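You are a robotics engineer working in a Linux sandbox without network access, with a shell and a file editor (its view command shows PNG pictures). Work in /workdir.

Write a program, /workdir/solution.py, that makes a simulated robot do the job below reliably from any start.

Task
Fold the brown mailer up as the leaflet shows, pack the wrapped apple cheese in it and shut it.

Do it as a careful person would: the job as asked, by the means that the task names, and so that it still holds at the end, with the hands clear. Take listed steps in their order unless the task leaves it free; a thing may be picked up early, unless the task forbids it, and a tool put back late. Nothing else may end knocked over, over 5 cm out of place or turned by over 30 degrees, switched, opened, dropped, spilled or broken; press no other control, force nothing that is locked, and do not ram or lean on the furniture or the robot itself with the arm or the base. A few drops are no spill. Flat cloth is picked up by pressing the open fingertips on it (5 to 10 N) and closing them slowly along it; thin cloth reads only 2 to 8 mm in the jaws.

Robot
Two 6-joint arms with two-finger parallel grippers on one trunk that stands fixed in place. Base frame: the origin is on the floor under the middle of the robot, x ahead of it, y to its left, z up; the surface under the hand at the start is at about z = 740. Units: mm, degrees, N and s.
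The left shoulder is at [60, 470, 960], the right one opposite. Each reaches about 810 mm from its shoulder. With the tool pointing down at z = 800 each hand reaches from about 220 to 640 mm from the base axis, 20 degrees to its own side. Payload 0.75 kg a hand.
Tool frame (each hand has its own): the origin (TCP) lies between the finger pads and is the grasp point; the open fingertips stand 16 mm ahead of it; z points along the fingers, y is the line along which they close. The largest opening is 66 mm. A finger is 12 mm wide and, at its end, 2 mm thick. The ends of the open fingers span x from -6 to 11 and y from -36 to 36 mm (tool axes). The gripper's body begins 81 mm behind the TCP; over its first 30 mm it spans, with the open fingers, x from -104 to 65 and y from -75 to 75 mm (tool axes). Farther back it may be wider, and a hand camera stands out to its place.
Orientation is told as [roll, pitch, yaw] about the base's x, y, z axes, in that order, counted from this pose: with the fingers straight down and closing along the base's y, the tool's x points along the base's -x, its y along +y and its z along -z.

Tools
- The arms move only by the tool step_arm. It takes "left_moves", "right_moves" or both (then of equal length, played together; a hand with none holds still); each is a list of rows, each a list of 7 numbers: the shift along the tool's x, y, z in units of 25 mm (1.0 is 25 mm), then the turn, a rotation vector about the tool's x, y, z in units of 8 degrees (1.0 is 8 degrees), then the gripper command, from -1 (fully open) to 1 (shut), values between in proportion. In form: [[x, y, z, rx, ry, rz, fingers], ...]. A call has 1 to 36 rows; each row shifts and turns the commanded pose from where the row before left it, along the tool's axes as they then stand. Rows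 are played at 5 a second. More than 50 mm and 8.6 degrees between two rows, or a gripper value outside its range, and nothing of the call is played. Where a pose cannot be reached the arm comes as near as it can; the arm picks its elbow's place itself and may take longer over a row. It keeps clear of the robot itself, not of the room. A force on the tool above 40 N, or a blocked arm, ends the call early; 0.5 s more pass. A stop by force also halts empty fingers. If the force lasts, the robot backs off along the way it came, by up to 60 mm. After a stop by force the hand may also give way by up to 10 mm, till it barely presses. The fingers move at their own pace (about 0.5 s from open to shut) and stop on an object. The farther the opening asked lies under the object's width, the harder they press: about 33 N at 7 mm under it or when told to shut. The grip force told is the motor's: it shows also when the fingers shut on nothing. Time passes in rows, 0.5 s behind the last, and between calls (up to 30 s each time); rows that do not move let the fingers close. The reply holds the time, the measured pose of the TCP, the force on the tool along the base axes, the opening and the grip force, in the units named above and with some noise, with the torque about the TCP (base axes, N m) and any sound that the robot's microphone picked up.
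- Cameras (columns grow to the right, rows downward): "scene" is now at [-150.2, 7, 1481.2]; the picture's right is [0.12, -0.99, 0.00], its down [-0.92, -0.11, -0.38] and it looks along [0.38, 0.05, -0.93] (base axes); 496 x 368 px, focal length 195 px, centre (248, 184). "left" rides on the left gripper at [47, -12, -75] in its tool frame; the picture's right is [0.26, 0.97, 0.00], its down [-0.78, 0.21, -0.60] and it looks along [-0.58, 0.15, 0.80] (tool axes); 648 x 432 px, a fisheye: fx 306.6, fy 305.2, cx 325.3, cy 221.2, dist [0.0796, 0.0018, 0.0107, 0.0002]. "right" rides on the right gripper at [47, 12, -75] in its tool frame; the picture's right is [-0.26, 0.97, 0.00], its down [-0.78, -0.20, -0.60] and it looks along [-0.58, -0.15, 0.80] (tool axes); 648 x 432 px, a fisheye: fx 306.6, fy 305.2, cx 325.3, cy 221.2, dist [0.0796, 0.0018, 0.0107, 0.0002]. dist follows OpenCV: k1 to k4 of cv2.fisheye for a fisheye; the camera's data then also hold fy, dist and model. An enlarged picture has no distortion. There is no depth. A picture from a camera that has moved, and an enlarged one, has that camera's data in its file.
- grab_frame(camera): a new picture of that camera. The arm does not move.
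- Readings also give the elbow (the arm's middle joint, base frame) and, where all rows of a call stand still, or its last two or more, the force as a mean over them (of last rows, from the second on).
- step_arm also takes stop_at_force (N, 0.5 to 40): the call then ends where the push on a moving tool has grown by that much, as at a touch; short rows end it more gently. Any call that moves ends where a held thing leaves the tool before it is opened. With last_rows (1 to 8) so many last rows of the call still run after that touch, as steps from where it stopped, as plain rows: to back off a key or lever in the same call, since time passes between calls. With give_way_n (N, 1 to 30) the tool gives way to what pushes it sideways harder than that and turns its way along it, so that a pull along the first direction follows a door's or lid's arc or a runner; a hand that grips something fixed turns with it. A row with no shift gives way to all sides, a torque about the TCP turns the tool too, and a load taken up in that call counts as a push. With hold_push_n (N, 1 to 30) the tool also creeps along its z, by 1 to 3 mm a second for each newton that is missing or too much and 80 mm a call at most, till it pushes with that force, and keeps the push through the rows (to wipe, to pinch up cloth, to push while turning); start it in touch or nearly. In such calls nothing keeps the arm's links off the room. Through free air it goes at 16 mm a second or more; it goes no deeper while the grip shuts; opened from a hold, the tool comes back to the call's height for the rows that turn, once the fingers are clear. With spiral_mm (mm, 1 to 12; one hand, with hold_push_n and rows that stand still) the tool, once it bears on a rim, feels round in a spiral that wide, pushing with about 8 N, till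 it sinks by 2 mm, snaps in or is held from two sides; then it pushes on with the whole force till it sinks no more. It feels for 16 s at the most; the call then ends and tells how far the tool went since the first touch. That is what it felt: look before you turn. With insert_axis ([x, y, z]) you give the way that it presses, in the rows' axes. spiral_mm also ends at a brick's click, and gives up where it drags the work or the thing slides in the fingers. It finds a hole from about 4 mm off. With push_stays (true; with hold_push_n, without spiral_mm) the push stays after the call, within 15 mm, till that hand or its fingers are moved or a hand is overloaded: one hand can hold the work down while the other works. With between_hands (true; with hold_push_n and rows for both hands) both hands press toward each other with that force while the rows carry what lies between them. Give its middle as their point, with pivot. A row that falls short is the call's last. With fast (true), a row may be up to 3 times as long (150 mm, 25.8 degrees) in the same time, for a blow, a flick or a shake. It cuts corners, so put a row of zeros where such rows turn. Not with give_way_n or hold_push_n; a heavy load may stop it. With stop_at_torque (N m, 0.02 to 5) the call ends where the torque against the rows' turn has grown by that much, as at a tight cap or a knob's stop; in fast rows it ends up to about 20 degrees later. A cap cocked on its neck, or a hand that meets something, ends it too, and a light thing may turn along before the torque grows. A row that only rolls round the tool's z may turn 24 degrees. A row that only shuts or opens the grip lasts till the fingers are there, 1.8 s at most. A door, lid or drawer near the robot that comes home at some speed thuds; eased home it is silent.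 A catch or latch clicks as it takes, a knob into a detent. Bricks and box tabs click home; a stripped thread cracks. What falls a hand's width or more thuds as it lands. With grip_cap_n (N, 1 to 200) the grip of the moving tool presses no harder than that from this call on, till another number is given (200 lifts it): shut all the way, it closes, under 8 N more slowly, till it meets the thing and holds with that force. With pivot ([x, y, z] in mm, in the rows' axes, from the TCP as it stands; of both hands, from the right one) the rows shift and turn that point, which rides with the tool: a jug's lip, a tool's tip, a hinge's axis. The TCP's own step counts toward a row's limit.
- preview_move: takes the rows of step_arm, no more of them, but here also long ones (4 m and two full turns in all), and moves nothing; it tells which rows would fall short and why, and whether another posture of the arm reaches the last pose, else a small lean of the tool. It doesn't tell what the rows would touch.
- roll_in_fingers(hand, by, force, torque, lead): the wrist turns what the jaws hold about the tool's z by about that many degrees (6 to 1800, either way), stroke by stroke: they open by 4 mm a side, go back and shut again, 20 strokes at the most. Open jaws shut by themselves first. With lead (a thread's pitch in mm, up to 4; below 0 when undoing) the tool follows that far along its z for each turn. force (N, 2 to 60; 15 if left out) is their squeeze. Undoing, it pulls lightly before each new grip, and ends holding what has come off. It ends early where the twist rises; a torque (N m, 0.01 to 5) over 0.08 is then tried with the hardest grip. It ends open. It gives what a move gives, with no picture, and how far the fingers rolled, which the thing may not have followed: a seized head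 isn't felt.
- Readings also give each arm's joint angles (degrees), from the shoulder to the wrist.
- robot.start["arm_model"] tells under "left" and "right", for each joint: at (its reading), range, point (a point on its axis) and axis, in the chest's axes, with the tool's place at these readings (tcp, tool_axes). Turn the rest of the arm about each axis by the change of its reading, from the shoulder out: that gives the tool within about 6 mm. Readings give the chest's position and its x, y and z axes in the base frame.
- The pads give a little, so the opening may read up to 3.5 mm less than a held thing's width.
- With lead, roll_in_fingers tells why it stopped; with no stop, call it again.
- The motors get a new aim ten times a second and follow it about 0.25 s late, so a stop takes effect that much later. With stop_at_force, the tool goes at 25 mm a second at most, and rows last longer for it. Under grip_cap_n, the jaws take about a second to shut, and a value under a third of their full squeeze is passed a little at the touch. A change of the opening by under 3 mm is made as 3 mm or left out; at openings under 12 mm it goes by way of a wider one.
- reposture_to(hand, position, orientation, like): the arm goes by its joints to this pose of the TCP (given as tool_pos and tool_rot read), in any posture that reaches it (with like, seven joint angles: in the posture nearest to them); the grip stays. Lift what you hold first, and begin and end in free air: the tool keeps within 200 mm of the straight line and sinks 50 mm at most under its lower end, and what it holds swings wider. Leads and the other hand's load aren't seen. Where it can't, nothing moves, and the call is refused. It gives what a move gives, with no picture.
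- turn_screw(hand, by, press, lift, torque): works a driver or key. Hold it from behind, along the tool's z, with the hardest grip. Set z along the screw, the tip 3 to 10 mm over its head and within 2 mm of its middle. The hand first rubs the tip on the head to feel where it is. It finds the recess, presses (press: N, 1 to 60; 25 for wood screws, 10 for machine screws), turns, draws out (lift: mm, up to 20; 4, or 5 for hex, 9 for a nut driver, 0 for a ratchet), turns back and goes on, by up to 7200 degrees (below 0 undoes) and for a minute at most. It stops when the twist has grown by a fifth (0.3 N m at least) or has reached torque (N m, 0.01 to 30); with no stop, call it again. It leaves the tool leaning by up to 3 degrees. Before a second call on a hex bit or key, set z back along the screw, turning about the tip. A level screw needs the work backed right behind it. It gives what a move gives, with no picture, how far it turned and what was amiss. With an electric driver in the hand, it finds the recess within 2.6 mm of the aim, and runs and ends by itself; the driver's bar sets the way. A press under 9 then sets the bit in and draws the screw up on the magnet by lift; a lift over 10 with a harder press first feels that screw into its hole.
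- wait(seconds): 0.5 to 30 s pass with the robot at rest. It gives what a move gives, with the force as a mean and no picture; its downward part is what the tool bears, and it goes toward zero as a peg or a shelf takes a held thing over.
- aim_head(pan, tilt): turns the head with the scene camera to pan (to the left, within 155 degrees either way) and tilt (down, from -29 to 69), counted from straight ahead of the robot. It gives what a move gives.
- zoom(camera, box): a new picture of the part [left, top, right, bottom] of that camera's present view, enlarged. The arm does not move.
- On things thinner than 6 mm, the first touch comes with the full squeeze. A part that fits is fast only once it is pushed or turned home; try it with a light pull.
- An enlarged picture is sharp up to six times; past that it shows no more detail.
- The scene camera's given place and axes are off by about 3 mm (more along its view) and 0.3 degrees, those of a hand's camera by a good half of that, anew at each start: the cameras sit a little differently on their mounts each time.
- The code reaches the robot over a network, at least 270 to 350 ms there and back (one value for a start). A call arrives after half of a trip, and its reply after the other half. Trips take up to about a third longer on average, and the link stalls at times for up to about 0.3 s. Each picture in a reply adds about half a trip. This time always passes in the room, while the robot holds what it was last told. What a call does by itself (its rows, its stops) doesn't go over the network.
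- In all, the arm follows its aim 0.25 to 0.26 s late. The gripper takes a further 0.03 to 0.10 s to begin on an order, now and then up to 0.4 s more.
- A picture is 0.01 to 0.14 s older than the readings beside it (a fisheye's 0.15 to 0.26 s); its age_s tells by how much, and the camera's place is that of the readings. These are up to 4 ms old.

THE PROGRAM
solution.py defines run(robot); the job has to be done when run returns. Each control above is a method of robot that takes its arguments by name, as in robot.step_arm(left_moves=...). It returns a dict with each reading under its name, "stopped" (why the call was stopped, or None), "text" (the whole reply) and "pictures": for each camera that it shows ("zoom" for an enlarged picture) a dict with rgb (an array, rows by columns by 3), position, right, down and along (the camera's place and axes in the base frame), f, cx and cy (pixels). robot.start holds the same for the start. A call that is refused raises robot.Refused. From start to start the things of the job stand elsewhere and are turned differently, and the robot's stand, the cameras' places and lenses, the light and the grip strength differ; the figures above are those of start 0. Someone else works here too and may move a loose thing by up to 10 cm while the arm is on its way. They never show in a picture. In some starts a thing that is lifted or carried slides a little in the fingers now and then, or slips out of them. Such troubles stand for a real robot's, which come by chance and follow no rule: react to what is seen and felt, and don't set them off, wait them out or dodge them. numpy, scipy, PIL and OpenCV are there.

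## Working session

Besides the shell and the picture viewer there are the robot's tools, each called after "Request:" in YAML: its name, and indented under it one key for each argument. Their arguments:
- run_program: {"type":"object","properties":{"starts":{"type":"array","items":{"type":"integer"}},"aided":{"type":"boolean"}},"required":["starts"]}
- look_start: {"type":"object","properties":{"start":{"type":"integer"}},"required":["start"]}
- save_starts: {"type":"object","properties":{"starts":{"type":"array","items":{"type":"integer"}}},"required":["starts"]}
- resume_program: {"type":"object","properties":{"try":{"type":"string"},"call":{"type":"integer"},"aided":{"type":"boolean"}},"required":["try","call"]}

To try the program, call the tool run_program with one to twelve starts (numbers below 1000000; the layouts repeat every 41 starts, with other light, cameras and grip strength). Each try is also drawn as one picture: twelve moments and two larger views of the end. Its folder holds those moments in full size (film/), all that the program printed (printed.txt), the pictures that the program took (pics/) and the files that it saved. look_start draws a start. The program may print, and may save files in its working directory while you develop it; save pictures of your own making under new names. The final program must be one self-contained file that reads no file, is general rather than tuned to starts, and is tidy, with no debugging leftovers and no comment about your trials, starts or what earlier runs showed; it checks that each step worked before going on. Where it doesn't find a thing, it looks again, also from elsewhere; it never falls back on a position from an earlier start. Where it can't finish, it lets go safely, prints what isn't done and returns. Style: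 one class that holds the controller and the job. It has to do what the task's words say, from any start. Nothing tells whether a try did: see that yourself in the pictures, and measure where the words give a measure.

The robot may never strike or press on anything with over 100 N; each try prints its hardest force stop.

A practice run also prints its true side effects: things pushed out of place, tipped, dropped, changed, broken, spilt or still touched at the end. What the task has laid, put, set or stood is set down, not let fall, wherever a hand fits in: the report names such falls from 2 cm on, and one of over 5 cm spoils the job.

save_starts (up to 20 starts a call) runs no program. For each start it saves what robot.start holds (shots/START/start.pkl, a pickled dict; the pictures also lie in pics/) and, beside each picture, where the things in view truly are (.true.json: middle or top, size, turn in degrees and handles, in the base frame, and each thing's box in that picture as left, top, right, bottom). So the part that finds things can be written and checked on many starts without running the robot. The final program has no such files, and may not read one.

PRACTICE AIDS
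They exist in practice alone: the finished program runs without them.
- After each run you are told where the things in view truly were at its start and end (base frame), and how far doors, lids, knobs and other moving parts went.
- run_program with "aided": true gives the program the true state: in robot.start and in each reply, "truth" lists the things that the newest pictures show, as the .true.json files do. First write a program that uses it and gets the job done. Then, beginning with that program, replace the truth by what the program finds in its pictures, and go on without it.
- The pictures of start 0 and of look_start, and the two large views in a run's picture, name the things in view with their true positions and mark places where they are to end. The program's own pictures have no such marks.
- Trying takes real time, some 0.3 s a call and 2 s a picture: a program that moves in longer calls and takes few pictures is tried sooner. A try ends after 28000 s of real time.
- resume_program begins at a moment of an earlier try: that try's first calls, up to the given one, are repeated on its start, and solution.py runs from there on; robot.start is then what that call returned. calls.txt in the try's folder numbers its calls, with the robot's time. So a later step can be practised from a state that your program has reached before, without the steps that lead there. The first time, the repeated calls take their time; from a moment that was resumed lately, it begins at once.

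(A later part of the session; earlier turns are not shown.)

```bash
cd /workdir; sed -n 1,520p core.py
```

```text
"""Fold a roll-end mailer, pack the cheese in it and shut it, with two soft-jointed arms."""
import re
from collections import Counter
from contextlib import suppress

import cv2
import numpy as np
from scipy.optimize import least_squares
from scipy.spatial.distance import cdist
from scipy.spatial.transform import Rotation

LEFT, RIGHT = 1, -1
HAND = {LEFT: 'left', RIGHT: 'right'}
TABLE = 740.0                 # height of the table top
HALF = 1.4                    # half the card's thickness
TIP = 16.0                    # from the TCP to the fingertips
OPEN = 66.0                   # largest opening of the fingers


def vec(*values):
    return np.array(values, float)


def turn(x, y, z):
    """Rotation matrix of a rotation vector in degrees."""
    return cv2.Rodrigues(np.radians(vec(x, y, z)))[0]


def turn_of(matrix):
    return Rotation.from_matrix(matrix).as_rotvec(degrees=True)


def polar(angle):
    return vec(np.cos(np.radians(angle)), np.sin(np.radians(angle)))


# ---------------------------------------------------------------- the arms

DOWN = np.diag([-1.0, 1.0, -1.0])
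JOINT_AXES = vec((0, 0, 1), (0, 1, 0), (0, 1, 0), (1, 0, 0), (0, 1, 0), (1, 0, 0))
JOINT_STEPS = vec((60, -470, 960), (0, 0, 0), (60, 0, 300), (300, 0, 0), (0, 0, 0), (0, 0, 0))
FLANGE = vec((0, 0, 1), (0, 1, 0), (-1, 0, 0))
WRIST_TO_TCP = 199.8
JOINT_LOW = vec(-170, -100, 8, -170, 4, -170)
JOINT_HIGH = vec(170, 68, 174, 170, 122, 170)
STIFFNESS = np.radians(vec(65, 230, 230, 60, 90, 15))            # N m per degree
CALIBRATION_SPREAD = vec(1, 1, 1, 3, 3, 4, 5, 5, 5, 2, 2, 2)     # joint zeros, shift of the arm, shift of its camera


def mirror(side):
    """Takes what is written for the left hand to the given hand."""
    return np.diag([1.0, side, 1.0])


def to_world(place, point, side=LEFT):
    """A point in the frame of a thing on the table, written for its left side, in the robot's frame."""
    return vec(place['x'], place['y'], TABLE) + point @ mirror(side) @ turn(0, 0, -place['heading'])


def from_world(place, point, side=LEFT):
    return (point - vec(place['x'], place['y'], TABLE)) @ turn(0, 0, place['heading']) @ mirror(side)


def distance(place, other):
    return np.hypot(place['x'] - other['x'], place['y'] - other['y'])


def aim(azimuth, dip, roll=0, lean=0):
    """Tool axes pointing to azimuth, dip below level, rolled about z, then leant about the closing line."""
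    return turn(0, 0, azimuth) @ turn(0, dip - 90, 0) @ DOWN @ turn(0, 0, roll) @ turn(0, lean, 0)


def arm_chain(side, joints):
    """TCP, tool axes, and the origin and axis of each joint."""
    point, axes, origins, hinges = np.zeros(3), np.eye(3), [], []
    rotations = Rotation.from_rotvec(JOINT_AXES * (joints - vec(0, 0, 90, 0, 0, 0))[:, None], degrees=True)
    for step, axis, rotation in zip(JOINT_STEPS, JOINT_AXES, rotations.as_matrix()):
        point = point + axes @ step
        origins.append(point)
        hinges.append(axes @ axis)
        axes = axes @ rotation
    flip = mirror(-side)
    return (flip @ (point + axes[:, 0] * WRIST_TO_TCP), flip @ axes @ FLANGE @ flip,
            origins @ flip, -side * (hinges @ flip))


def arm_joints(side, point, axes):
    """Joint angles for a tool pose, or None where the arm does not reach it."""
    flip = mirror(-side)
    axes = flip @ axes @ flip
    wrist = flip @ point - axes[:, 2] * WRIST_TO_TCP - JOINT_STEPS[0]
    upper, fore = np.linalg.norm(JOINT_STEPS[2]), JOINT_STEPS[3, 0]
    cosine = (wrist @ wrist - upper ** 2 - fore ** 2) / (2 * upper * fore)
    if abs(cosine) > 1:
        return None
    bend, crook = np.arccos(cosine), np.arctan2(JOINT_STEPS[2, 0], JOINT_STEPS[2, 2])
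    lift = np.arctan2(np.hypot(*wrist[:2]), wrist[2]) - np.arctan2(fore * np.sin(bend), upper + fore * cosine)
    first = np.degrees([np.arctan2(wrist[1], wrist[0]), lift - crook, bend + crook])
    rest = (turn(0, 0, first[0]) @ turn(0, first[1] + first[2] - 90, 0)).T @ axes @ FLANGE.T
    joints = np.r_[first, np.degrees([np.arctan2(rest[1, 0], -rest[2, 0]), np.arccos(np.clip(rest[0, 0], -1, 1)),
                                      np.arctan2(rest[0, 1], rest[0, 2])])]
    return joints if (joints > JOINT_LOW).all() and (joints < JOINT_HIGH).all() else None


def servo_lead(side, joints, sense, force):
    """How far the joints' aim must lead them against sag, friction and a force exerted by the fingertips."""
    point, axes, origins, hinges = arm_chain(side, joints)

    def torque(at, load):
        return np.cross(hinges, at - origins) @ load / 1000

    weight = (torque(origins[2], vec(0, 0, 9.8)) * (np.arange(6) < 2) + torque(origins[3], vec(0, 0, 2.9))
              + torque(point + axes @ vec(-10, 0, -110), vec(0, 0, 8.8)))
    friction = vec(0.3, 0.1 * abs(weight[1]), 0.62, 0.25, 0.3, 0.4)
    return (weight * vec(0, 0.15, 0.16, 0.4, 0.4, 0) + friction * sense
            + torque(point + axes[:, 2] * TIP, force) / STIFFNESS)


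def lowest_corner(point, axes, opening):
    """Height over the table of the gripper's lowest corner: fingertip, knuckle, rail or camera."""
    corners = vec((6, opening / 2, TIP), (27, opening / 2 + 31, -56), (18, 75, -77))
    corners = np.r_[corners, corners * (-1, 1, 1), vec((-104, 22, -81), (65, 21, -68))]
    return (point + np.r_[corners, corners * (1, -1, 1)] @ axes.T)[:, 2].min() - TABLE


def row_between(start, end):
    """The row of step_arm that leads from one commanded pose and opening to the next."""
    shift, twist = (end[0] - start[0]) @ start[1], turn_of(start[1].T @ end[1])
    return [*(shift / 25).tolist(), *(twist / 8).tolist(), float(np.clip(1 - 2 * end[2] / OPEN, -1, 1))]


# ---------------------------------------------------------------- the blank
# Mailer frame: origin under the middle of the base, x toward the lid, y to the left.

def cut_blank():
    """For each panel: its parent, a point and the axis of its crease, and its outline in the flat blank."""
    def whole(half):
        return half + [(x, -y) for x, y in half[::-1]]

    panels = {
        'base': (None, (0, 0, 0), (0, 0, 1), whole([(-61.5, 98.2), (61.5, 98.2)])),
        'front': ('base', (-61.5, 0, 0), (0, 1, 0),
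                  whole([(-113.5, 1), (-116.5, 8), (-124.5, 11.5), (-124.5, 95), (-61.5, 95)])),
        'back': ('base', (61.5, 0, 0), (0, -1, 0), whole([(61.5, 95), (124.4, 95)])),
        'lid': ('back', (124.4, 0, 0), (0, -1, 0), whole([(124.4, 87), (244.1, 87)])),
        'tuck': ('lid', (244.1, 0, 0), (0, -1, 0),
                 whole([(244.1, 82.5), (284, 82.5), (293, 80), (299.6, 73.5), (302, 64.5)]))}
    ear = [(65, 95), (65, 148), (68.5, 152), (107, 152), (120, 128), (122, 95)]
    flaps = [
        ('front ear', 'front', [(-x, y) for x, y in ear]),
        ('back ear', 'back', ear),
        ('outer', 'base', [(-63, 98.2), (-63, 161.4), (63, 161.4), (63, 98.2)]),
        ('top', '{} outer', [(-58.5, 161.4), (-58.5, 168.1), (58.5, 168.1), (58.5, 161.4)]),
        ('inner', '{} top', [(-58.5, 168.1), (-56, 229), (-45, 229), (-43, 232), (-22, 232), (-20, 229), (20, 229),
                             (22, 232), (43, 232), (45, 229), (56, 229), (58.5, 168.1)]),
        ('wing', 'lid', [(126.4, 87), (128.4, 95), (133.4, 105), (141.3, 115), (152.5, 125), (178.5, 141),
                         (219.5, 141), (238, 87)])]
    for side, hand in HAND.items():
        for name, parent, outline in flaps:
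            panels[f'{hand} {name}'] = (parent.format(hand), (0, side * outline[0][1], 0), (side, 0, 0),
                                        [(x, side * y) for x, y in outline])
    return panels


def trace_blank():
    """Points along all panel edges with their outward normals and panels, and a stencil of each panel."""
    points, normals, owners, stencils = [], [], [], []
    for index, (_, _, _, outline) in enumerate(BLANK.values()):
        outline = vec(*outline)
        if cv2.contourArea(outline.astype('f4'), True) < 0:
            outline = outline[::-1]
        stencil = np.zeros(STENCIL_SIZE, np.uint8)
        cv2.fillPoly(stencil, [np.round((outline + STENCIL_ORIGIN)[:, ::-1] * 32).astype('i4')], 1, shift=4)
        stencils.append(stencil)
        for start, end in zip(outline, np.roll(outline, -1, 0)):
            length = np.linalg.norm(end - start)
            count = int(length / 5)
            for share in (np.arange(count) + 0.5) / max(count, 1):
                points.append([*(start + share * (end - start)), 0])
                normals.append(np.cross([*(end - start), 0], (0, 0, 1)) / length)
                owners.append(index)
    return vec(*points), vec(*normals), np.array(owners), stencils


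BLANK = cut_blank()
PANELS = list(BLANK)
PARENTS = [PANELS.index(panel[0] or 'base') for panel in BLANK.values()]
STENCIL_ORIGIN, STENCIL_SIZE = vec(140, 250), (920, 1000)       # two cells to the millimetre
EDGE_POINTS, EDGE_NORMALS, EDGE_PANELS, STENCILS = trace_blank()
EDGE_IS_CUT = sum(STENCILS)[tuple(np.round(((EDGE_POINTS + EDGE_NORMALS * 1.2)[:, :2] + STENCIL_ORIGIN) * 2).astype(int).T)] == 0
EDGE_IS_HINGE = np.array([not np.cross(point - BLANK[PANELS[index]][1], BLANK[PANELS[index]][2]).any()
                          for point, index in zip(EDGE_POINTS, EDGE_PANELS)])
OUTLINES = [np.linspace(corners, np.roll(corners, -1, 0), 3, endpoint=False, axis=1).reshape(-1, 3)
            for corners in (vec(*((x, y, 0) for x, y in panel[3])) for panel in BLANK.values())]


def panel_frames(mailer):
    """Axes and origins that take each panel from the flat blank to where it is; mailer holds place and angles."""
    axes, origins = [], []
    for name, (parent, point, axis, _) in BLANK.items():
        if parent is None:
            axes.append(turn(0, 0, mailer['heading']))
            origins.append(vec(mailer['x'], mailer['y'], TABLE + HALF))
        else:
            above, fold = PANELS.index(parent), turn(*vec(*axis) * mailer.get(name, 0))
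            axes.append(axes[above] @ fold)
            origins.append(origins[above] + axes[above] @ (point - fold @ point))
    return vec(*axes), vec(*origins)


def panel_frame(panel, angles):
    """Axes and origin that take one panel from the flat blank to its place in the mailer frame."""
    axes, origins = panel_frames({**angles, 'x': 0, 'y': 0, 'heading': 0})
    return axes[PANELS.index(panel)], origins[PANELS.index(panel)] - vec(0, 0, TABLE)


def spot(panel, point, angles):
    """Where a point of the flat blank (its z counted from the card's middle) gets to in the mailer frame."""
    axes, origin = panel_frame(panel, angles)
    return axes @ point + origin


def first_hits(frames, eye, targets):
    """For rays from the eye through the targets: the first panel met (-1 for none) and how far before the target."""
    rays = targets - eye
    nearest, met = np.full(len(rays), np.inf), np.full(len(rays), -1)
    for index, (axes, origin) in enumerate(zip(*frames)):
        start, way = (eye - origin) @ axes, rays @ axes
        share = -start[2] / np.where(abs(way[:, 2]) < 1e-9, 1e-9, way[:, 2])
        cell = np.round((start[:2] + share[:, None] * way[:, :2] + STENCIL_ORIGIN) * 2)
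        cell = np.clip(cell, 0, vec(*STENCIL_SIZE) - 1).astype(int)
        hit = (share > 0) & (share < nearest) & (STENCILS[index][cell[:, 0], cell[:, 1]] > 0)
        nearest[hit], met[hit] = share[hit], index
    return met, (1 - nearest) * np.linalg.norm(rays, axis=1)


def panel_edges(frames, eye, depth=HALF):
    """The edge points as seen from the eye (on the rim that bounds the card), their normals and tangents."""
    axes, origins = frames[0][EDGE_PANELS], frames[1][EDGE_PANELS]
    points = np.einsum('nij,nj->ni', axes, EDGE_POINTS) + origins
    normals, faces = np.einsum('nij,nj->ni', axes, EDGE_NORMALS), axes[:, :, 2]
    rim = -np.sign(((points - eye) * faces).sum(1) * ((points - eye) * normals).sum(1))
    return points + depth * rim[:, None] * faces, normals, np.cross(faces, normals)


# ---------------------------------------------------------------- pictures

def make_view(picture):
    """A picture's camera, its colours with the cast taken out by the green table, and masks of card, wrap and table."""
    rgb = cv2.GaussianBlur(np.asarray(picture['rgb'], 'f4'), (0, 0), 0.8) + 4
    red, green, blue = rgb.transpose(2, 0, 1)
    light, redness, yellowness = rgb.mean(2), (red - green) / (red + green), (green - blue) / (green + blue)
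    greenish = (redness < -0.02) & (yellowness > 0) & (light > 60)
    if greenish.mean() > 0.02:
        redness -= np.clip(np.median(redness[greenish]) + 0.07, -0.03, 0.03)
    table = (redness < -0.033) & (yellowness > -0.02)
    bright = np.median(light[table]) if table.any() else 128
    return {'eye': vec(*picture['position']), 'axes': vec(picture['right'], picture['down'], picture['along']).T,
            'focus': vec(picture['f'], picture.get('fy') or picture['f']), 'centre': vec(picture['cx'], picture['cy']),
            'fisheye': picture.get('dist'), 'light': light, 'table': (table & (light > 0.3 * bright)).astype('f4'),
            'card': ((redness > 0.03) & (yellowness > 0.05)).astype('f4'), 'card cue': redness,
            'brown': redness + yellowness, 'lit': light > 0.6 * bright,
            'wrap': ((redness > -0.033) & (rgb.max(2) > 0.7 * bright)).astype('f4'), 'wrap cue': redness + 0.08 * np.log(light)}


def shifted(view, about, change):
    """The view with its camera shifted by change[:3] and turned by change[3:] about a point."""
    rotation = turn(*change[3:])
    return {**view, 'eye': about + change[:3] + rotation @ (view['eye'] - about), 'axes': rotation @ view['axes']}


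def project(view, points):
    local = (points - view['eye']) @ view['axes']
    if view['fisheye'] is None:
        scale = 1 / np.maximum(local[..., 2], 1e-3)
    else:
        radius = np.maximum(np.hypot(local[..., 0], local[..., 1]), 1e-9)
        angle = np.arctan2(radius, local[..., 2])
        scale = angle * np.polyval([*view['fisheye'][::-1], 1], angle ** 2) / radius
    return local[..., :2] * scale[..., None] * view['focus'] + view['centre']


def sample(image, pixels):
    """The image's values at these pixels, zero outside it."""
    grid = np.clip(pixels.reshape(-1, pixels.shape[-2], 2), -9, 9999).astype('f4')
    values = cv2.remap(image, grid, None, cv2.INTER_LINEAR, borderMode=cv2.BORDER_CONSTANT, borderValue=0)
    return values.reshape(pixels.shape[:-1] + image.shape[2:])


def across(view, points, normals, tangents):
    """Pixels of edge points and the picture's unit directions that lead outward across the edge."""
    pixels = project(view, points)
    outward = (project(view, points + tangents * 0.2) - pixels)[:, ::-1] * (1, -1)
    outward *= np.sign(((project(view, points + normals * 0.2) - pixels) * outward).sum(1))[:, None]
    return pixels, outward / (np.linalg.norm(outward, axis=1)[:, None] + 1e-9)


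def find_rims(view, inside, pixels, outward, span):
    """Across each edge point: how far off the thing ends and the table begins, and whether it was found."""
    steps = np.arange(-span - 4, span + 4.1, 0.5)
    lines = pixels[:, None] + steps[None, :, None] * outward[:, None]
    thing, table, cue = (sample(view[name], lines) for name in (inside, 'table', inside + ' cue'))
    strength = np.minimum(thing[:, :-16], table[:, 16:]) * (cue[:, 6:-10] - cue[:, 10:-6])
    best = (strength * np.exp(-0.5 * (steps[8:-8] / span) ** 2)).argmax(1)
    return steps[8:-8][best], strength[np.arange(len(best)), best] > 0.025


def fit_edges(pixels_of, measure, spread, spans, start=None):
    """Fits parameters, held near zero by their spread, so that modelled edges fall on the picture's edges.

    Returns them, their information matrix, and how many edge points agree and were found.
    """
    values = np.zeros(len(spread)) if start is None else vec(*start)
    prior = np.diag(1 / np.square(spread))
    for span in spans:
        chosen, outward, offsets = measure(values, span)
        pixels = pixels_of(values)[chosen]
        slopes = np.stack([((pixels_of(values + 0.01 * unit)[chosen] - pixels) * outward).sum(1) / 0.01
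                           for unit in np.eye(len(values))], 1)
        step, noise = np.zeros(len(values)), max(span / 5, 0.8)
        for _ in range(6):
            weights = 0.25 / (noise ** 2 + (offsets - slopes @ step) ** 2)
            information = slopes.T @ (slopes * weights[:, None]) + prior
            step = np.linalg.solve(information, slopes.T @ (weights * offsets) - prior @ values)
        values = values + step
    return values, information, int((abs(offsets - slopes @ step) < 1.5).sum()), len(offsets)


def fit_camera(view, mailer, about, spread, span):
    """The shift and turn of a camera that lay the mailer's outline on its picture."""
    frames = panel_frames(mailer)
    points, normals, tangents = panel_edges(frames, view['eye'])
    free = first_hits(frames, view['eye'], points + 3 * normals)[0] < 0
    points, normals, tangents = points[free], normals[free], tangents[free]

    def pixels_of(change):
        return project(shifted(view, about, change), points)

    def measure(change, reach):
        pixels, outward = across(shifted(view, about, change), points, normals, tangents)
        offsets, found = find_rims(view, 'card', pixels, outward, reach)
        return found, outward[found], offsets[found]

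    spans = [max(round(span * share), 4) for share in (1, 1, 0.8, 0.6, 0.4, 0.25, 0.15, 0.1, 0, 0)]
    return fit_edges(pixels_of, measure, spread, spans)


PLACE = ('x', 'y', 'heading')
FOLD_RANGES = {'front': (0, 130), 'back': (0, 130), 'lid': (-4, 96), 'tuck': (-4, 100), 'front ear': (-60, 110),
               'back ear': (-60, 110), 'outer': (0, 96), 'top': (0, 96), 'inner': (0, 104), 'wing': (-10, 100)}
FOLDS = {name: FOLD_RANGES[name.removeprefix('left ').removeprefix('right ')] for name in PANELS[1:]}
USUAL_FOLDS = [dict(zip(names, angles)) for names, stages in (
    (('back', 'lid', 'tuck', 'left wing', 'right wing'),
     ((0, 0, 0, 0, 0), (41, 0, 0, 0, 0), (85, 0, 0, 0, 0), (88, 12, 0, 45, 45), (89, 32, 0, 86, 86), (90, 37, 48, 87, 87),
      (90, 55, 60, 87, 87), (91, 78, 43, 88, 88), (91, 91, 89, 89, 89))),
    (('front', 'left front ear', 'right front ear'), ((0, 0, 0), (20, 0, 0), (75, -10, -10), (90, -25, -30))),
    *((('front', f'{hand} front ear', f'{hand} back ear'), ((85, 86, 90),)) for hand in HAND.values()),
    *(((f'{hand} outer', f'{hand} top', f'{hand} inner'),
       ((0, 0, 0), (0, 0, 19), (44, 0, 20), (32, 55, 18), (51, 53, 62), (90, 81, 99))) for hand in HAND.values()))
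    for angles in stages]
AREA_WEIGHT, PRIOR_WEIGHT = 0.08, 7


def make_judge(view):
    """A function that tells how well a state of the mailer explains a picture, by its area and by its cut edges."""
    brown = view['brown'] / np.median(view['brown'][view['card'] > 0])
    area = view['card'] * (brown > 0.65) - np.maximum(view['table'], view['lit'] & (brown < 0.5))
    clear = cv2.erode(cv2.dilate(abs(area), np.ones((7, 7))), np.ones((15, 15)))
    slopes = np.stack([np.stack(np.gradient(image)[::-1], -1) for image in (np.log(view['light']), 2.5 * view['card cue'])])
    products = cv2.GaussianBlur(np.einsum('kijm,kijn->ijmn', slopes, slopes).reshape(*area.shape, 4), (0, 0), 1.1)
    products /= max(0.03 ** 2, 7 * np.median(products[..., 0][area > 0]))

    def judge(mailer, with_edges=True):
        frames, covered = panel_frames(mailer), np.zeros(area.shape, np.uint8)
        for outline, axes, origin in zip(OUTLINES, *frames):
            for face in (HALF, -HALF):
                corners = project(view, (outline + (0, 0, face)) @ axes.T + origin)
                cv2.fillPoly(covered, [np.round(corners * 16).astype('i4')], 1, shift=4)
        score = cv2.mean(area, covered)[0] * cv2.countNonZero(covered) * AREA_WEIGHT
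        if view['fisheye'] is not None:
            return 2 * score
        if with_edges:
            outside = ((view['eye'] - frames[1]) * frames[0][:, :, 2]).sum(1) < 0
            ridge = (outside != outside[PARENTS]) | outside & (vec(*(mailer.get(name, 0) for name in PANELS)) > 60)
            sharp = EDGE_IS_CUT | EDGE_IS_HINGE & ridge[EDGE_PANELS]
            points, _, tangents = (values[sharp] for values in panel_edges(frames, view['eye'], 0))
            pixels = project(view, points)
            seen = (first_hits(frames, view['eye'], points)[1] < 4) & (sample(clear, pixels) > 0.5)
            pixels, along = pixels[seen], project(view, points[seen] + tangents[seen]) - pixels[seen]
            length = np.linalg.norm(along, axis=1) + 1e-6
            outward = along[:, ::-1] * (1, -1) / length[:, None]
            contrast = np.einsum('nm,nmk,nk->n', outward, sample(products, pixels).reshape(-1, 2, 2), outward)
            crowd = np.maximum(np.exp(-cdist(pixels, pixels, 'sqeuclidean') / 14) @ length / 1.35, 1)
            score += length / crowd @ np.clip(np.log(contrast + 1e-6), -2.5, 2)
        return score

    return judge


def recognise(views, before, free):
    """The state of the mailer that best explains the pictures; folds that are hidden or not free stay as before."""
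    judges, before = [make_judge(view) for view in views], {**dict.fromkeys(FOLDS, 0.0), **before}
    state = dict(before)

    def merit(option, with_edges):
        changed = [name for name in FOLDS if option[name] != before[name]]
        if not all(FOLDS[name][0] - 1 < option[name] < FOLDS[name][1] + 1 for name in changed):
            return -np.inf
        return sum(judge(option, with_edges) for judge in judges) - PRIOR_WEIGHT * sum(
            min(np.sqrt(abs(option[name] - before[name]) / 10), 2) for name in changed)

    def improve(changes, with_edges=True):
        options = [state] + [{**state, **{name: change[name] for name in change if name in free or name in PLACE}}
                             for change in changes]
        best = np.argmax([merit(option, with_edges) for option in options])
        state.update(options[best])
        return best > 0

    def improve_place(steps, with_edges):
        for step in steps:
            while improve([{name: state[name] + sign * step * unit} for name, unit in zip(PLACE, (1, 1, 0.4))
                           for sign in (1, -1)], with_edges):
                pass

    for _ in range(2):
        while improve(USUAL_FOLDS, False):
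            pass
        improve_place((24, 8, 3), False)
    for step in (6, 4):
        improve_place((3, 1), True)
        while improve(USUAL_FOLDS):
            pass
        for name in free:
            improve([{name: angle} for angle in np.arange(*FOLDS[name], step)])
        for name in reversed(free):
            parent = BLANK[name][0]
            while improve([{name: state[name] + change} for change in (1.5, -1.5)] + [
                    {parent: state[parent] + change, name: state[name] - change * ratio}
                    for change in (1.5, -1.5, step, -step) for ratio in (1, 1.5, 2.5) if parent != 'base']):
                pass
    return state


def refine(view, mailer):
    """Fits the mailer's place and angles finely to its outline on the table; also tells how many edge points agree."""
    names, frames = list(mailer), panel_frames(mailer)
    points, normals, _ = panel_edges(frames, view['eye'])
    free = first_hits(frames, view['eye'], points + 3 * normals)[0] < 0

    def changed(change):
        return {name: mailer[name] + step for name, step in zip(names, change)}

    def edges(change):
        return [values[free] for values in panel_edges(panel_frames(changed(change)), view['eye'])]

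    def measure(change, reach):
        pixels, outward = across(view, *edges(change))
        offsets, found = find_rims(view, 'card', pixels, outward, reach)
        return found, outward[found], offsets[found]

    change, _, agree, _ = fit_edges(lambda change: project(view, edges(change)[0]), measure,
                                    [4 if name in PLACE else 1.5 for name in names], (5, 4, 4))
    return changed(change), agree / free.sum()


MAP_CELL = 4.0
MAP_X, MAP_Y = np.meshgrid(np.arange(-100, 1100, MAP_CELL), np.arange(-800, 900, MAP_CELL), indexing='ij')


def table_map(view, mask, height=0):
    """One of the view's masks as seen from straight above."""
    return sample(view[mask], project(view, np.stack([MAP_X, MAP_Y, np.full_like(MAP_X, TABLE + height)], -1)))


def match_shape(evidence, outlines, headings, allowed):
    """Where in the allowed cells a flat shape with table all round it matches a map best, and how well (1 at best)."""
    reach, best = int((max(np.linalg.norm(outline, axis=1).max() for outline in outlines) + 25) / MAP_CELL), (None, -1)
    for heading in headings:
        shape = np.zeros((2 * reach + 1,) * 2, np.uint8)
        for outline in outlines:
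            corners = outline @ turn(0, 0, heading)[:2, :2].T / MAP_CELL + reach
            cv2.fillPoly(shape, [np.round(corners[:, ::-1]).astype('i4')], 1)
        border = cv2.dilate(shape, np.ones((11, 11), np.uint8)) - shape
        pattern = (shape / shape.sum() - border / border.sum()).astype('f4') / 2
        score = cv2.filter2D(evidence, -1, pattern, borderType=cv2.BORDER_CONSTANT) * allowed
        cell = np.unravel_index(score.argmax(), score.shape)
        if score[cell] > best[1]:
            best = {'x': MAP_X[cell], 'y': MAP_Y[cell], 'heading': float(heading)}, score[cell]
    return best


def match_blank(view):
    outlines = [vec(*panel[3]) for panel in BLANK.values()]
    return match_shape(table_map(view, 'card') - table_map(view, 'table'), outlines, range(-180, 180, 4),
                       (MAP_X > 120) & (MAP_X < 650))


CHEESE = vec(120, 55, 32)
CHEESE_ROUNDING = 0.6         # how far its rounded edges lie inside a sharp block's


def match_cheese(view, mailer, near=None):
    outline = vec((1, 1), (1, -1), (-1, -1), (-1, 1)) * (CHEESE[:2] + 8) / 2
    evidence = table_map(view, 'wrap', CHEESE[2] / 2) - table_map(view, 'table', CHEESE[2] / 2)
    cells = np.stack([MAP_X.ravel(), MAP_Y.ravel(), np.full(MAP_X.size, TABLE + CHEESE[2] / 2)], 1)
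    evidence[first_hits(panel_frames(mailer), view['eye'], cells)[0].reshape(MAP_X.shape) >= 0] = -0.5
    allowed = (MAP_X > 180) & (MAP_X < 760) & (MAP_Y > -650) & (MAP_Y < 250)
    if near:
        allowed &= np.hypot(MAP_X - near['x'], MAP_Y - near['y']) < 140
    return match_shape(evidence, [outline], range(-90, 90, 5), allowed)


def shows_cheese_inside(view, mailer):
    """Whether the middle of the box shows wrapping rather than card."""
    points = np.stack(np.meshgrid(np.linspace(-10, 24, 12), np.linspace(-50, 50, 30), CHEESE[2] + 2 * HALF), -1)
    brown = sample(view['brown'], project(view, to_world(mailer, points.reshape(-1, 3))))
    return np.percentile(brown, 35) < 0.7 * np.median(view['brown'][view['card'] > 0])


def fit_cheese(view, cheese, span):
```

```bash
cd /workdir; sed -n 520,1060p core.py
```

```text
def fit_cheese(view, cheese, span):
    """Lays the outline of the cheese on its picture; also tells how many edge points agree."""
    eye, points, normals, tangents = from_world(cheese, view['eye']) - vec(0, 0, CHEESE[2] / 2), [], [], []
    for along in range(3):
        first, second = np.delete(np.eye(3), along, 0)
        for one, other in ((first, second), (first, -second), (-first, second), (-first, -second)):
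            corner = (one + other) * CHEESE / 2
            if ((eye - corner) @ one > 0) != ((eye - corner) @ other > 0):
                for offset in np.arange(6 - CHEESE[along] / 2, CHEESE[along] / 2 - 5, 3):
                    points.append(corner - CHEESE_ROUNDING * (one + other) + np.eye(3)[along] * offset
                                  + vec(0, 0, CHEESE[2] / 2))
                    normals.append(one + other)
                    tangents.append(np.eye(3)[along])

    def placed(change):
        return {name: cheese[name] + step for name, step in zip(('x', 'y', 'heading'), change)}

    def pixels_of(change):
        return project(view, to_world(placed(change), vec(*points)))

    def measure(change, reach):
        back = turn(0, 0, -placed(change)['heading'])
        pixels, outward = across(view, to_world(placed(change), vec(*points)), normals @ back, tangents @ back)
        offsets, found = find_rims(view, 'wrap', pixels, outward, reach)
        return found, outward[found], offsets[found]

    change, _, agree, _ = fit_edges(pixels_of, measure, vec(15, 15, 8), [span, span, span // 2, 6, 5])
    return placed(change), agree


# ---------------------------------------------------------------- the job

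ROBOT = {'x': 0.0, 'y': 0.0, 'heading': 0.0}
FLAT_PLACE = {'x': 304.0, 'y': 35.0, 'heading': 0.0}     # where the base lies while the blank is flat
WORK_X = 397.0                # and how far ahead of the arms once the lid is off the table
GAZE = {'pan': 5, 'tilt': 60}
MAILER_SHIFTS = (0, 0, 0), (45, 0, 0), (-45, 0, 0), (0, 45, 0), (0, -45, 0), (0, 0, 18), (0, 0, -18)
STANDBY = (0, 270, 120), aim(-90, 60, -90)
CHEESE_HOLD = 10.0            # height of the fingertips on the cheese
WALL_GRIP, WALL_LEAN = -31.0, -8.0     # where and how leant the fingers work on a side wall, to clear the lid
WALL_TOP_AXES = aim(-90, 52, -90)
GENTLE = 6.0                  # squeeze that leaves no dent


class Stopped(Exception):
    """A step was cut short."""


class MailerJob:
    """Controls the two arms and does the job with them."""

    def __init__(self, robot):
        self.robot = robot
        self.readings = robot.start
        self.scene = make_view(robot.start['pictures']['scene'])
        self.scene_error = (np.zeros(3), np.zeros(6))
        self.mailer = self.cheese = None
        self.waiting = self.work_place = None                       # where the cheese waits and the mailer is folded
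        self.latched = set()                                        # sides whose tabs have clicked home
        self.packed = False
        self.clicks = 0                                             # how many clicks have been heard
        self.slack = 1                                              # share of the usual leeway in the mailer's place
        self.attempts = Counter()
        self.calibration = {side: np.zeros(12) for side in HAND}
        self.sightings = {side: [] for side in HAND}
        self.command = {}                                           # pose that each arm was last told
        self.joints = {}                                            # joint angles that each arm is meant to have
        self.sense = {side: np.zeros(6) for side in HAND}           # which way each joint last turned
        self.trim = {side: np.zeros(6) for side in HAND}
        self.load = {side: np.zeros(3) for side in HAND}
        self.opening = {side: OPEN for side in HAND}

    # ------------------------------------------------------------ readings

    def call(self, tool, **arguments):
        try:
            reply = getattr(self.robot, tool)(**arguments)
        except self.robot.Refused as refusal:
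            raise Stopped(f'{tool} was refused') from refusal
        self.clicks += ' '.join(re.findall('heard: .*', reply['text'])).count('click')
        if 'left_tool_pos' in reply:
            self.readings = reply
        return reply

    def read(self, side, name):
        return np.array(self.readings[f'{HAND[side]}_{name}'], float)

    def read_pose(self, side):
        return self.read(side, 'tool_pos'), Rotation.from_euler('xyz', self.read(side, 'tool_rot'), True).as_matrix() @ DOWN

    def read_joints(self, side):
        return np.delete(self.read(side, 'joint angles'), 2)

    def true_pose(self, side, joints=None, calibration=None):
        joints = self.read_joints(side) if joints is None else joints
        calibration = self.calibration[side] if calibration is None else calibration
        point, axes = arm_chain(side, joints + calibration[:6])[:2]
        return point + calibration[6:9], axes

    def joints_for(self, side, point, axes):
        joints = arm_joints(side, point - self.calibration[side][6:9], axes)
        if joints is None:
            raise Stopped(f'the {HAND[side]} hand cannot reach {np.round(point)}')
        return joints - self.calibration[side][:6]

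    # ------------------------------------------------------------ motion

    def at(self, side, point, axes, opening=0, finger=0, force=(0, 0, 0), free=False, place=None):
        """A waypoint that puts a fingertip (1 or -1; 0 for between them) at a point of the mailer frame.

        It is written for the left hand; force is what the tip is to exert; free ones are reached by the joints.
        """
        place = place or self.mailer
        frame = turn(0, 0, place['heading']) @ mirror(side)
        tool = frame @ axes @ mirror(side)
        tip = to_world(place, point, side)
        return {'point': tip - tool @ vec(0, side * finger * opening / 2, TIP), 'tip': tip, 'axes': tool,
                'opening': opening, 'force': frame @ force, 'free': free}

    def fingertip(self, side, finger=0, place=None):
        """Where a fingertip truly is, in the mailer frame as written for the left hand."""
        point, axes = self.true_pose(side)
        tip = point + axes @ vec(0, side * finger * self.read(side, 'width') / 2, TIP)
        return from_world(place or self.mailer, tip, side)

    def plan(self, side, way, pace):
        """Joint angles, opening and force for each row of a way; it sinks slowly near the table and never into it."""
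        joints, opening, force, steps = self.joints[side], self.opening[side], self.load[side], []
        for goal in way:
            point, axes = self.true_pose(side, joints)
            end = self.joints_for(side, goal['point'], goal['axes'])
            twist, height = turn_of(axes.T @ goal['axes']), lowest_corner(goal['point'], goal['axes'], goal['opening'])
            if height < min(-6, lowest_corner(point, axes, opening)):
                raise Stopped(f'the {HAND[side]} hand would meet the table')
            count = 1 + int(max(np.linalg.norm(goal['point'] - point) / pace, np.linalg.norm(twist) / min(6.5, pace / 2),
                                np.linalg.norm(goal['force'] - force) / 5, goal['free'] * abs(end - joints).max() / 9,
                                (height < 70) * (point - goal['point'])[2] / 13))
            for share in np.arange(1, count + 1) / count:
                between = joints + share * (end - joints) if goal['free'] else self.joints_for(
                    side, point + share * (goal['point'] - point), axes @ turn(*share * twist))
                steps.append((between, opening + share * (goal['opening'] - opening),
                              force + share * (goal['force'] - force)))
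            joints, opening, force = end, goal['opening'], goal['force']
        return steps

    def poses_for(self, side, joints, opening, force):
        """The commanded poses (mostly one) and openings that take an arm on to these joint angles."""
        self.sense[side] = np.clip(self.sense[side] + (joints - self.joints[side]) / 0.15, -1, 1)
        lead = servo_lead(side, joints, self.sense[side], force) + self.trim[side]
        point, axes = arm_chain(side, joints + lead)[:2]
        last_point, last_axes = self.command[side]
        twist = turn_of(last_axes.T @ axes)
        count = 1 + int(max(np.linalg.norm(point - last_point) / 48, np.linalg.norm(twist) / 8.4))
        self.command[side] = point, axes
        self.joints[side], self.opening[side], self.load[side] = joints, opening, force
        return [(last_point + share * (point - last_point), last_axes @ turn(*share * twist), opening)
                for share in np.arange(1, count + 1) / count]

    def move(self, ways, pace=25, rest=0, **options):
        """Plays a list of waypoints for each hand named; pace is the length of a row."""
        plans = {side: self.plan(side, way, pace) for side, way in ways.items()}
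        for side in ways:
            self.trim[side] = np.zeros(6)
        self.play(plans, rest, **options)

    def play(self, plans, rest=0, carrying=False, **options):
        """Sends the rows. Card that slips off a finger ends a call too, but only a lost load ends the move."""
        poses = {side: [(*self.command[side], self.opening[side])] for side in plans}
        for index in range(max(map(len, plans.values())) + rest):
            for side, steps in plans.items():
                poses[side] += self.poses_for(side, *steps[min(index, len(steps) - 1)])
            total = max(map(len, poses.values())) - 1
            for way in poses.values():
                way += way[-1:] * (total + 1 - len(way))
        done = 0
        while done < total:
            reply = self.call('step_arm', **options, **{
                HAND[side] + '_moves': [row_between(*pair) for pair in zip(way[done:done + 36], way[done + 1:])]
                for side, way in poses.items()})
            short = re.search(r'out of reach.*?row (\d+).*?short by ([\d.]+) mm', reply['text'])
            slipped = re.search(r'(?:row (\d+).*)?held thing', str(reply['stopped']))
            if not reply['stopped'] and not short:
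                done += 36
                continue
            try:
                if not (slipped and not carrying or not reply['stopped'] and float(short[2]) < 2):
                    raise Stopped(reply['stopped'] or 'a pose was out of reach')
                done = min(done + int((slipped or short)[1] or 36), total)
                for side in HAND:
                    self.command_pose(side, *(poses[side][done][:2] if side in poses else self.command[side]))
            except Stopped:
                self.resume_from_readings()
                raise

    def resume_from_readings(self):
        """After a stop the arms are told to stay where they are."""
        for side in HAND:
            self.command[side], self.joints[side] = self.read_pose(side), self.read_joints(side)
            self.load[side], self.trim[side] = np.zeros(3), np.zeros(6)

    def settle(self, *sides, within=1.5):
        """Trims the command of hands in free air until they stand where they are meant to."""
        for _ in range(3):
            plans = {}
            for side in sides:
                meant, found = self.true_pose(side, self.joints[side])[0], self.true_pose(side)[0]
                if np.linalg.norm(meant - found) > within:
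                    miss = self.joints[side] - self.read_joints(side)
                    miss[3::2] = 0
                    self.sense[side] = np.where(abs(miss) > 0.15, np.sign(miss), self.sense[side])
                    self.trim[side] = self.trim[side] + 0.6 * miss
                    plans[side] = [(self.joints[side], self.opening[side], self.load[side])]
            if not plans:
                return
            self.play(plans)

    def command_pose(self, side, point, axes):
        """Commands a pose outright, which after a stop makes the command known again."""
        joints = arm_joints(side, point, axes)
        self.call('reposture_to', hand=HAND[side], position=list(point),
                  orientation=list(Rotation.from_matrix(axes @ DOWN).as_euler('xyz', True)),
                  like=list(np.insert(self.read_joints(side) if joints is None else joints, 2, 0)))

    def reposture(self, side, point, axes):
        """Takes a hand by its joints to a pose as read."""
        self.command_pose(side, point, axes)
        self.command[side], self.joints[side] = (point, axes), arm_joints(side, point, axes)
        self.load[side], self.trim[side] = np.zeros(3), np.zeros(6)

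    # ------------------------------------------------------------ looking

    def zoom(self, point, size):
        """An enlarged scene picture, size millimetres wide, round a point."""
        middle = project(self.scene, point)
        half = self.scene['focus'][0] * size / 2 / ((point - self.scene['eye']) @ self.scene['axes'][:, 2]) * vec(1, 0.742)
        limit = vec(*self.scene['light'].shape[::-1])
        middle = np.clip(middle, half, limit - half)
        reply = self.call('zoom', camera='scene', box=[int(value) for value in np.r_[middle - half, middle + half]])
        return shifted(make_view(reply['pictures']['zoom']), *self.scene_error)

    def survey(self):
        """A new picture of the whole table."""
        self.scene = make_view(self.call('grab_frame', camera='scene')['pictures']['scene'])
        return shifted(self.scene, *self.scene_error)

    def find_blank(self, level=False):
        """Finds the flat blank; with level, it also serves to set the scene camera's height and tilt right."""
        self.mailer, score = match_blank(self.survey())
        view = self.zoom(to_world(self.mailer, (85, 0, 0)), 680)
        about = to_world(self.mailer, (0, 0, 0))
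        spread = vec(12, 12, 6, 0.3, 0.3, 4) if level else vec(12, 12, 0.01, 0.001, 0.001, 4)
        change, _, agree, _ = fit_camera(view, self.mailer, about, spread, 14)
        self.mailer = {'x': about[0] - change[0], 'y': about[1] - change[1], 'heading': self.mailer['heading'] - change[5]}
        if level:
            self.scene_error = to_world(self.mailer, (0, 0, 0)), change * vec(0, 0, 1, 1, 1, 0)
        return score > 0.35 and agree > 80

    def see_cheese(self):
        """Looks for the cheese on the table: near where it was last, else anywhere within reach."""
        view = self.survey()
        for near in (self.cheese, None):
            rough, score = match_cheese(view, self.mailer, near)
            if score > 0.5:
                seen, agree = fit_cheese(self.zoom(to_world(rough, (0, 0, 16)), 380), rough, 24)
                self.note_seen('cheese', score * 100, agree, seen)
                if agree > 56:
                    self.cheese = seen
                    return True
        return False

    def find_cheese(self):
        """Finds the cheese, if need be with the right hand elsewhere and the head turned to it."""
        if self.see_cheese():
            return
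        for point, pan in (((280, 470, 200), -15), ((200, 650, 200), -35), ((330, 250, 260), 25)):
            self.move({RIGHT: [self.at(RIGHT, point, aim(0, 90), OPEN, free=True, place=ROBOT)]}, pace=45)
            self.call('aim_head', pan=pan, tilt=GAZE['tilt'] - 5)
            found = self.see_cheese()
            self.call('aim_head', **GAZE)
            self.survey()
            if found:
                return self.move({RIGHT: [self.idle(RIGHT)]}, pace=45)
        raise Stopped('the cheese was not found')

    def find_mailer(self, free, *other_views):
        """Finds the mailer and the angles of its free folds, searching round its last place; gives the picture."""
        for size in (560, 700):
            view = self.zoom(to_world(self.mailer, vec(30, 0, 50)), size)
            for shift in MAILER_SHIFTS:
                start = {**self.mailer, **{name: self.mailer[name] + step for name, step in zip(PLACE, shift)}}
                seen, agreement = refine(view, recognise([view, *other_views], start, free))
                self.note_seen('mailer', agreement * 100)
                if agreement > 0.52:
                    self.mailer = seen
                    return view
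        raise Stopped('the mailer was not recognised')

    def look(self):
        """Takes stock of the mailer and, as long as the lid leaves it in view, of the cheese."""
        if self.packed:
            self.stand_by(LEFT)
            self.move({RIGHT: [self.at(RIGHT, (-10, 165, 245), aim(-90, 76), OPEN, free=True)]}, pace=45)
            profile = self.hand_view(RIGHT)[0]
            self.stand_by(RIGHT)
            view = self.find_mailer([name for name in FOLDS if 'front' not in name and 'back' not in name], profile)
        else:
            view = self.find_mailer([name for name in FOLDS if 'top' not in name or self.attempts['fold_ears', LEFT]])
        if self.angle('lid') < 15 and all(map(self.wall_stands, HAND)):
            self.packed = shows_cheese_inside(view, self.mailer)
        if not self.packed:
            self.find_cheese()

    def note_seen(self, *a): pass

    def hand_view(self, side):
        """A hand's picture, with the camera placed as the calibration has it, and its mount on the tool."""
        view = make_view(self.call('grab_frame', camera=HAND[side])['pictures'][HAND[side]])
        point, axes = self.read_pose(side)
        mount = (view['eye'] - point) @ axes, axes.T @ view['axes']
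        eye, axes = self.camera_pose(side, self.read_joints(side), mount, self.calibration[side])
        return {**view, 'eye': eye, 'axes': axes}, mount

    def camera_pose(self, side, joints, mount, calibration):
        point, axes = self.true_pose(side, joints, calibration)
        return point + axes @ (mount[0] + calibration[9:]), axes @ mount[1]

    def sight(self, side):
        """Finds from the blank in a hand's picture where that hand truly is, and refits the arm's calibration."""
        view, mount = self.hand_view(side)
        about, doubt = self.true_pose(side)[0], 1 / (1 + len(self.sightings[side]))
        change, information, agree, found = fit_camera(view, self.mailer, about, vec(10, 10, 10, 4, 4, 4), 12 + 45 * doubt)
        if agree < 60 or agree < 0.8 * found:
            return False
        seen = shifted(view, about, change)
        spread = np.linalg.inv(information) + np.diag(vec(0.7, 0.7, 0.7, 0.15, 0.15, 0.15) ** 2)
        self.sightings[side].append((self.read_joints(side), mount, seen['eye'], seen['axes'], about - view['eye'],
                                     np.linalg.inv(np.linalg.cholesky(spread))))
        self.calibration[side] = least_squares(lambda values: self.sighting_errors(side, values), self.calibration[side],
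                                               loss='soft_l1', f_scale=2).x
        return True

    def sighting_errors(self, side, calibration):
        errors = [calibration / CALIBRATION_SPREAD]
        for joints, mount, seen_eye, seen_axes, lever, weight in self.sightings[side]:
            eye, axes = self.camera_pose(side, joints, mount, calibration)
            rotation = axes @ seen_axes.T
            errors.append(weight @ np.r_[eye - seen_eye + rotation @ lever - lever, turn_of(rotation)])
        return np.concatenate(errors)

    # ------------------------------------------------------------ common moves

    def reaches(self, side, *way):
        return all(arm_joints(side, goal['point'] - self.calibration[side][6:9], goal['axes']) is not None for goal in way)

    def idle(self, side):
        """Where a hand waits out of the view: far to the side or, once the folding has begun, beside the mailer."""
        if self.work_place:
            return self.at(side, *STANDBY, OPEN, free=True, place=self.work_place)
        return self.at(side, (280, 470, 200), aim(0, 90), OPEN, free=True, place=ROBOT)

    def press(self, points, axes, force, opening=0, finger=0):
        """Sets fingertips down, each hand on its point of the card, and presses there; tells where they stand."""
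        def go(rise, push, pace=25):
            self.move({side: [self.at(side, point + vec(0, 0, rise), axes[side], opening, finger, (0, 0, -push))]
                       for side, point in points.items()}, pace)

        points = {side: vec(*point, 2 * HALF + 6.5 * abs(axes[side][2, 0])) for side, point in points.items()}
        go(5, 0)
        self.settle(*points)
        go(0, 6, 4)
        for side in points:
            points[side] = self.fingertip(side, finger)
            goal = self.at(side, points[side], axes[side], opening, finger)
            self.joints[side] = self.joints_for(side, goal['point'], goal['axes'])
        go(0, force)
        excess = max(np.linalg.norm(self.read(side, 'contact_force')) for side in points) - 28
        self.note_seen('press', force, excess + 28)
        if excess > 1:
            go(0, force - excess)
        return points

    def squeeze(self, sides, opening, cap=200):
        self.play({side: [(self.joints[side], opening, self.load[side])] for side in sides}, rest=3, grip_cap_n=cap)

    def lift(self, *sides, height=40, back=0):
        """Takes hands straight up, and back along their fingers."""
        poses = {side: self.true_pose(side) for side in sides}
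        self.move({side: [{'point': point + share * (vec(0, 0, height) - back * axes[:, 2]), 'axes': axes,
                           'opening': self.opening[side], 'force': np.zeros(3), 'free': False} for share in (0.05, 1)]
                   for side, (point, axes) in poses.items()})

    # ------------------------------------------------------------ making room

    def get_ready(self):
        """Takes both hands out of the view and finds the blank, the cheese and the places to work at."""
        for side in HAND:
            goal = self.idle(side)
            self.reposture(side, goal['point'], goal['axes'])
        for pan in (GAZE['pan'], 30, -20):
            self.call('aim_head', pan=pan, tilt=GAZE['tilt'])
            if self.find_blank(level=True):
                break
        else:
            raise Stopped('the blank was not found')
        self.find_cheese()
        self.choose_places()
        self.call('aim_head', **GAZE)

    def choose_places(self):
        """Where on the free table the blank is to lie, and where the cheese is to wait."""
        view = shifted(self.scene, *self.scene_error)
        cells = np.stack([MAP_X, MAP_Y, np.full_like(MAP_X, TABLE)], -1)
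        free = table_map(view, 'table') > 0.5
        free |= first_hits(panel_frames(self.mailer), view['eye'], cells.reshape(-1, 3))[0].reshape(free.shape) >= 0
        free |= (abs(from_world(self.cheese, cells)[..., :2] - (12, 0)) < (88, 50)).all(-1)
        free = cv2.morphologyEx(free.astype(np.uint8), cv2.MORPH_CLOSE, np.ones((5, 5), np.uint8))
        room = cv2.erode(free, np.ones((int(160 / MAP_CELL), int(130 / MAP_CELL)), np.uint8)) > 0
        room &= (MAP_Y < -215) & (MAP_X < 610) & ((MAP_X > 570) | (MAP_Y < -420))
        if not room.any():
            raise Stopped('there is no room for the cheese')
        cell = np.unravel_index(np.where(room, np.hypot(MAP_X - 590, MAP_Y + 310), np.inf).argmin(), room.shape)
        self.waiting = {'x': MAP_X[cell], 'y': MAP_Y[cell], 'heading': 0.0}

    def sight_from_afar(self, side):
        """A first calibration of a hand, from wherever it can see the blank."""
        shoulder = JOINT_STEPS[0, :2] * (1, -side)
        way = vec(self.mailer['x'] + 40, self.mailer['y']) - shoulder
        place = {**self.mailer, 'heading': np.degrees(np.arctan2(way[1], way[0]))}
        for offset in range(60, 400, 30):
            goal = self.at(side, (-offset, 0, 150), aim(0, 80), OPEN, free=True, place=place)
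            if self.reaches(side, goal):
                self.move({side: [goal]}, pace=45)
                if self.find_blank() and self.sight(side):
                    return
        raise Stopped(f'the {HAND[side]} hand does not see the blank')

    def grasp_cheese(self):
        """Looks at the cheese from just above until it lies as expected, takes it by its long sides; gives the grip."""
        for _ in range(5):
            place = {**self.cheese, 'heading': (self.cheese['heading'] + 60) % 180 - 60}
            grip = aim(0, np.interp(place['x'], (220, 310), (108, 80)))
            self.move({RIGHT: [self.at(RIGHT, (0, 0, 110), grip, OPEN, free=True, place=place),
                               self.at(RIGHT, (0, 0, 55), grip, OPEN, place=place)]}, pace=35)
            self.settle(RIGHT)
            view = self.hand_view(RIGHT)[0]
            seen, agree = fit_cheese(view, place, 40)
            if agree < 30:
                self.lift(RIGHT, height=100)
                self.move({RIGHT: [self.idle(RIGHT)]}, pace=45)
                self.find_cheese()
                continue
            self.cheese = seen
            self.note_seen('hand', agree, distance(seen, place))
            if distance(seen, place) > 20:
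                continue
            self.move({RIGHT: [self.at(RIGHT, (0, 0, 42), grip, OPEN, place=seen)]})
            self.settle(RIGHT, within=1.2)
            self.move({RIGHT: [self.at(RIGHT, (0, 0, CHEESE_HOLD), grip, OPEN, place=seen)]}, pace=10)
            self.squeeze([RIGHT], 0, GENTLE)
            if self.holds_cheese():
                return grip
            self.squeeze([RIGHT], OPEN)
            self.lift(RIGHT, height=70)
        raise Stopped('the cheese could not be taken')

    def holds_cheese(self):
        return abs(self.read(RIGHT, 'width') - CHEESE[1]) < 7

    def clear_cheese(self):
        """Moves the cheese, close over the table, to where it is out of the way of the folding."""
        if not self.sightings[RIGHT]:
            self.sight_from_afar(RIGHT)
        grip, start = self.grasp_cheese(), self.cheese
        corner = {**start, 'y': min(start['y'], self.waiting['y']), 'heading': 0}
        self.move({RIGHT: [self.at(RIGHT, (0, 0, CHEESE_HOLD + height), grip, force=(0, 0, 2.5), place=place)
                           for place, height in ((start, 10), (corner, 10), (self.waiting, 10))]},
                  pace=20, carrying=True)
        self.move({RIGHT: [self.at(RIGHT, (0, 0, CHEESE_HOLD - 1), grip, place=self.waiting)]}, pace=5)
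        self.squeeze([RIGHT], OPEN)
        self.cheese = self.waiting
        self.lift(RIGHT, height=70)
        self.move({RIGHT: [self.idle(RIGHT)]}, pace=45)
        self.find_cheese()

    def sliding_axes(self, points):
        """Two hands lean apart; a single one trails behind its way."""
        lean = -40 if len(points) == 2 else 40
        return {side: turn(0, 0, -side * self.mailer['heading'] * 0.7) @ aim(lean, 81, lean) for side in points}

    def slide(self, points, axes, stations):
        """Draws the mailer over the table, by way of these places, with the fingertips that press on it."""
        keys, last = ('x', 'y', 'heading'), self.mailer
        for station in stations:
            start, end = (vec(*map(place.get, keys)) for place in (last, station))
            for values in np.linspace(start, end, 2 + int(np.linalg.norm((end - start) * (1, 1, 2.4)) / 70))[1:]:
                place, ways = dict(zip(keys, values)), {}
                for side, point in points.items():
                    point[2] = self.fingertip(side)[2]
                    way = from_world(place, to_world(last, point, side), side) - point
                    force = -5 * way / max(np.linalg.norm(way), 8) - (0, 0, 10)
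                    ways[side] = [self.at(side, point, axes[side], force=force, place=stage) for stage in (last, place)]
                self.move(ways, pace=15)
                self.note_crease(points, 0)
                last = place
        self.mailer = {**self.mailer, **last}
        self.lift(*points, height=70)

    def place_blank(self):
        """Draws the blank to the middle with the left hand and squares it up with both."""
        for _ in range(7):
            self.find_blank()
            off = distance(self.mailer, FLAT_PLACE)
            if off < 14 and abs(self.mailer['heading']) < 3:
                return
            if off > 90:
                points = {LEFT: (max(np.clip(80 + self.mailer['heading'], 55, 115), min(350 - self.mailer['x'], 150)), 10)}
            else:
                points = {side: (np.clip(side * self.mailer['heading'] * 3, 0, 95), 130) for side in HAND}
            self.move({side: [self.at(side, (*point, 110), self.sliding_axes(points)[side], OPEN, free=True)]
                       for side, point in points.items()}, pace=45)
            before = self.mailer
            self.find_blank()
            if distance(self.mailer, before) > 10 or not all([self.sight(side) for side in points]):
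                continue
            axes, nearer = self.sliding_axes(points), {**self.mailer, 'x': FLAT_PLACE['x'] + 15}
            self.move({side: [self.at(side, (*point, 28), axes[side])] for side, point in points.items()})
            self.slide(self.press(points, axes, 10), axes,
                       [FLAT_PLACE] if len(points) == 2 else [nearer, {**nearer, 'y': FLAT_PLACE['y']}])
            self.lift(*points)
        raise Stopped('the blank could not be laid in the middle')

    def calibrate(self):
        """Shows the blank to both hands in the postures that they will work in."""
        for point, axes in (((0, 140, 100), aim(-90, 85, -90)), ((0, 150, 70), aim(-90, 60, -90)),
                            ((0, 230, 60), aim(-90, 40, -90)), ((120, 170, 80), aim(-75, 45, -100)),
                            ((-10, 150, 110), aim(-20, 75, 10))):
            self.move({side: [self.at(side, point, axes, OPEN, free=True)] for side in HAND}, pace=40)
            self.find_blank()
            for side in HAND:
                self.sight(side)
        if min(map(len, self.sightings.values())) < 4:
```

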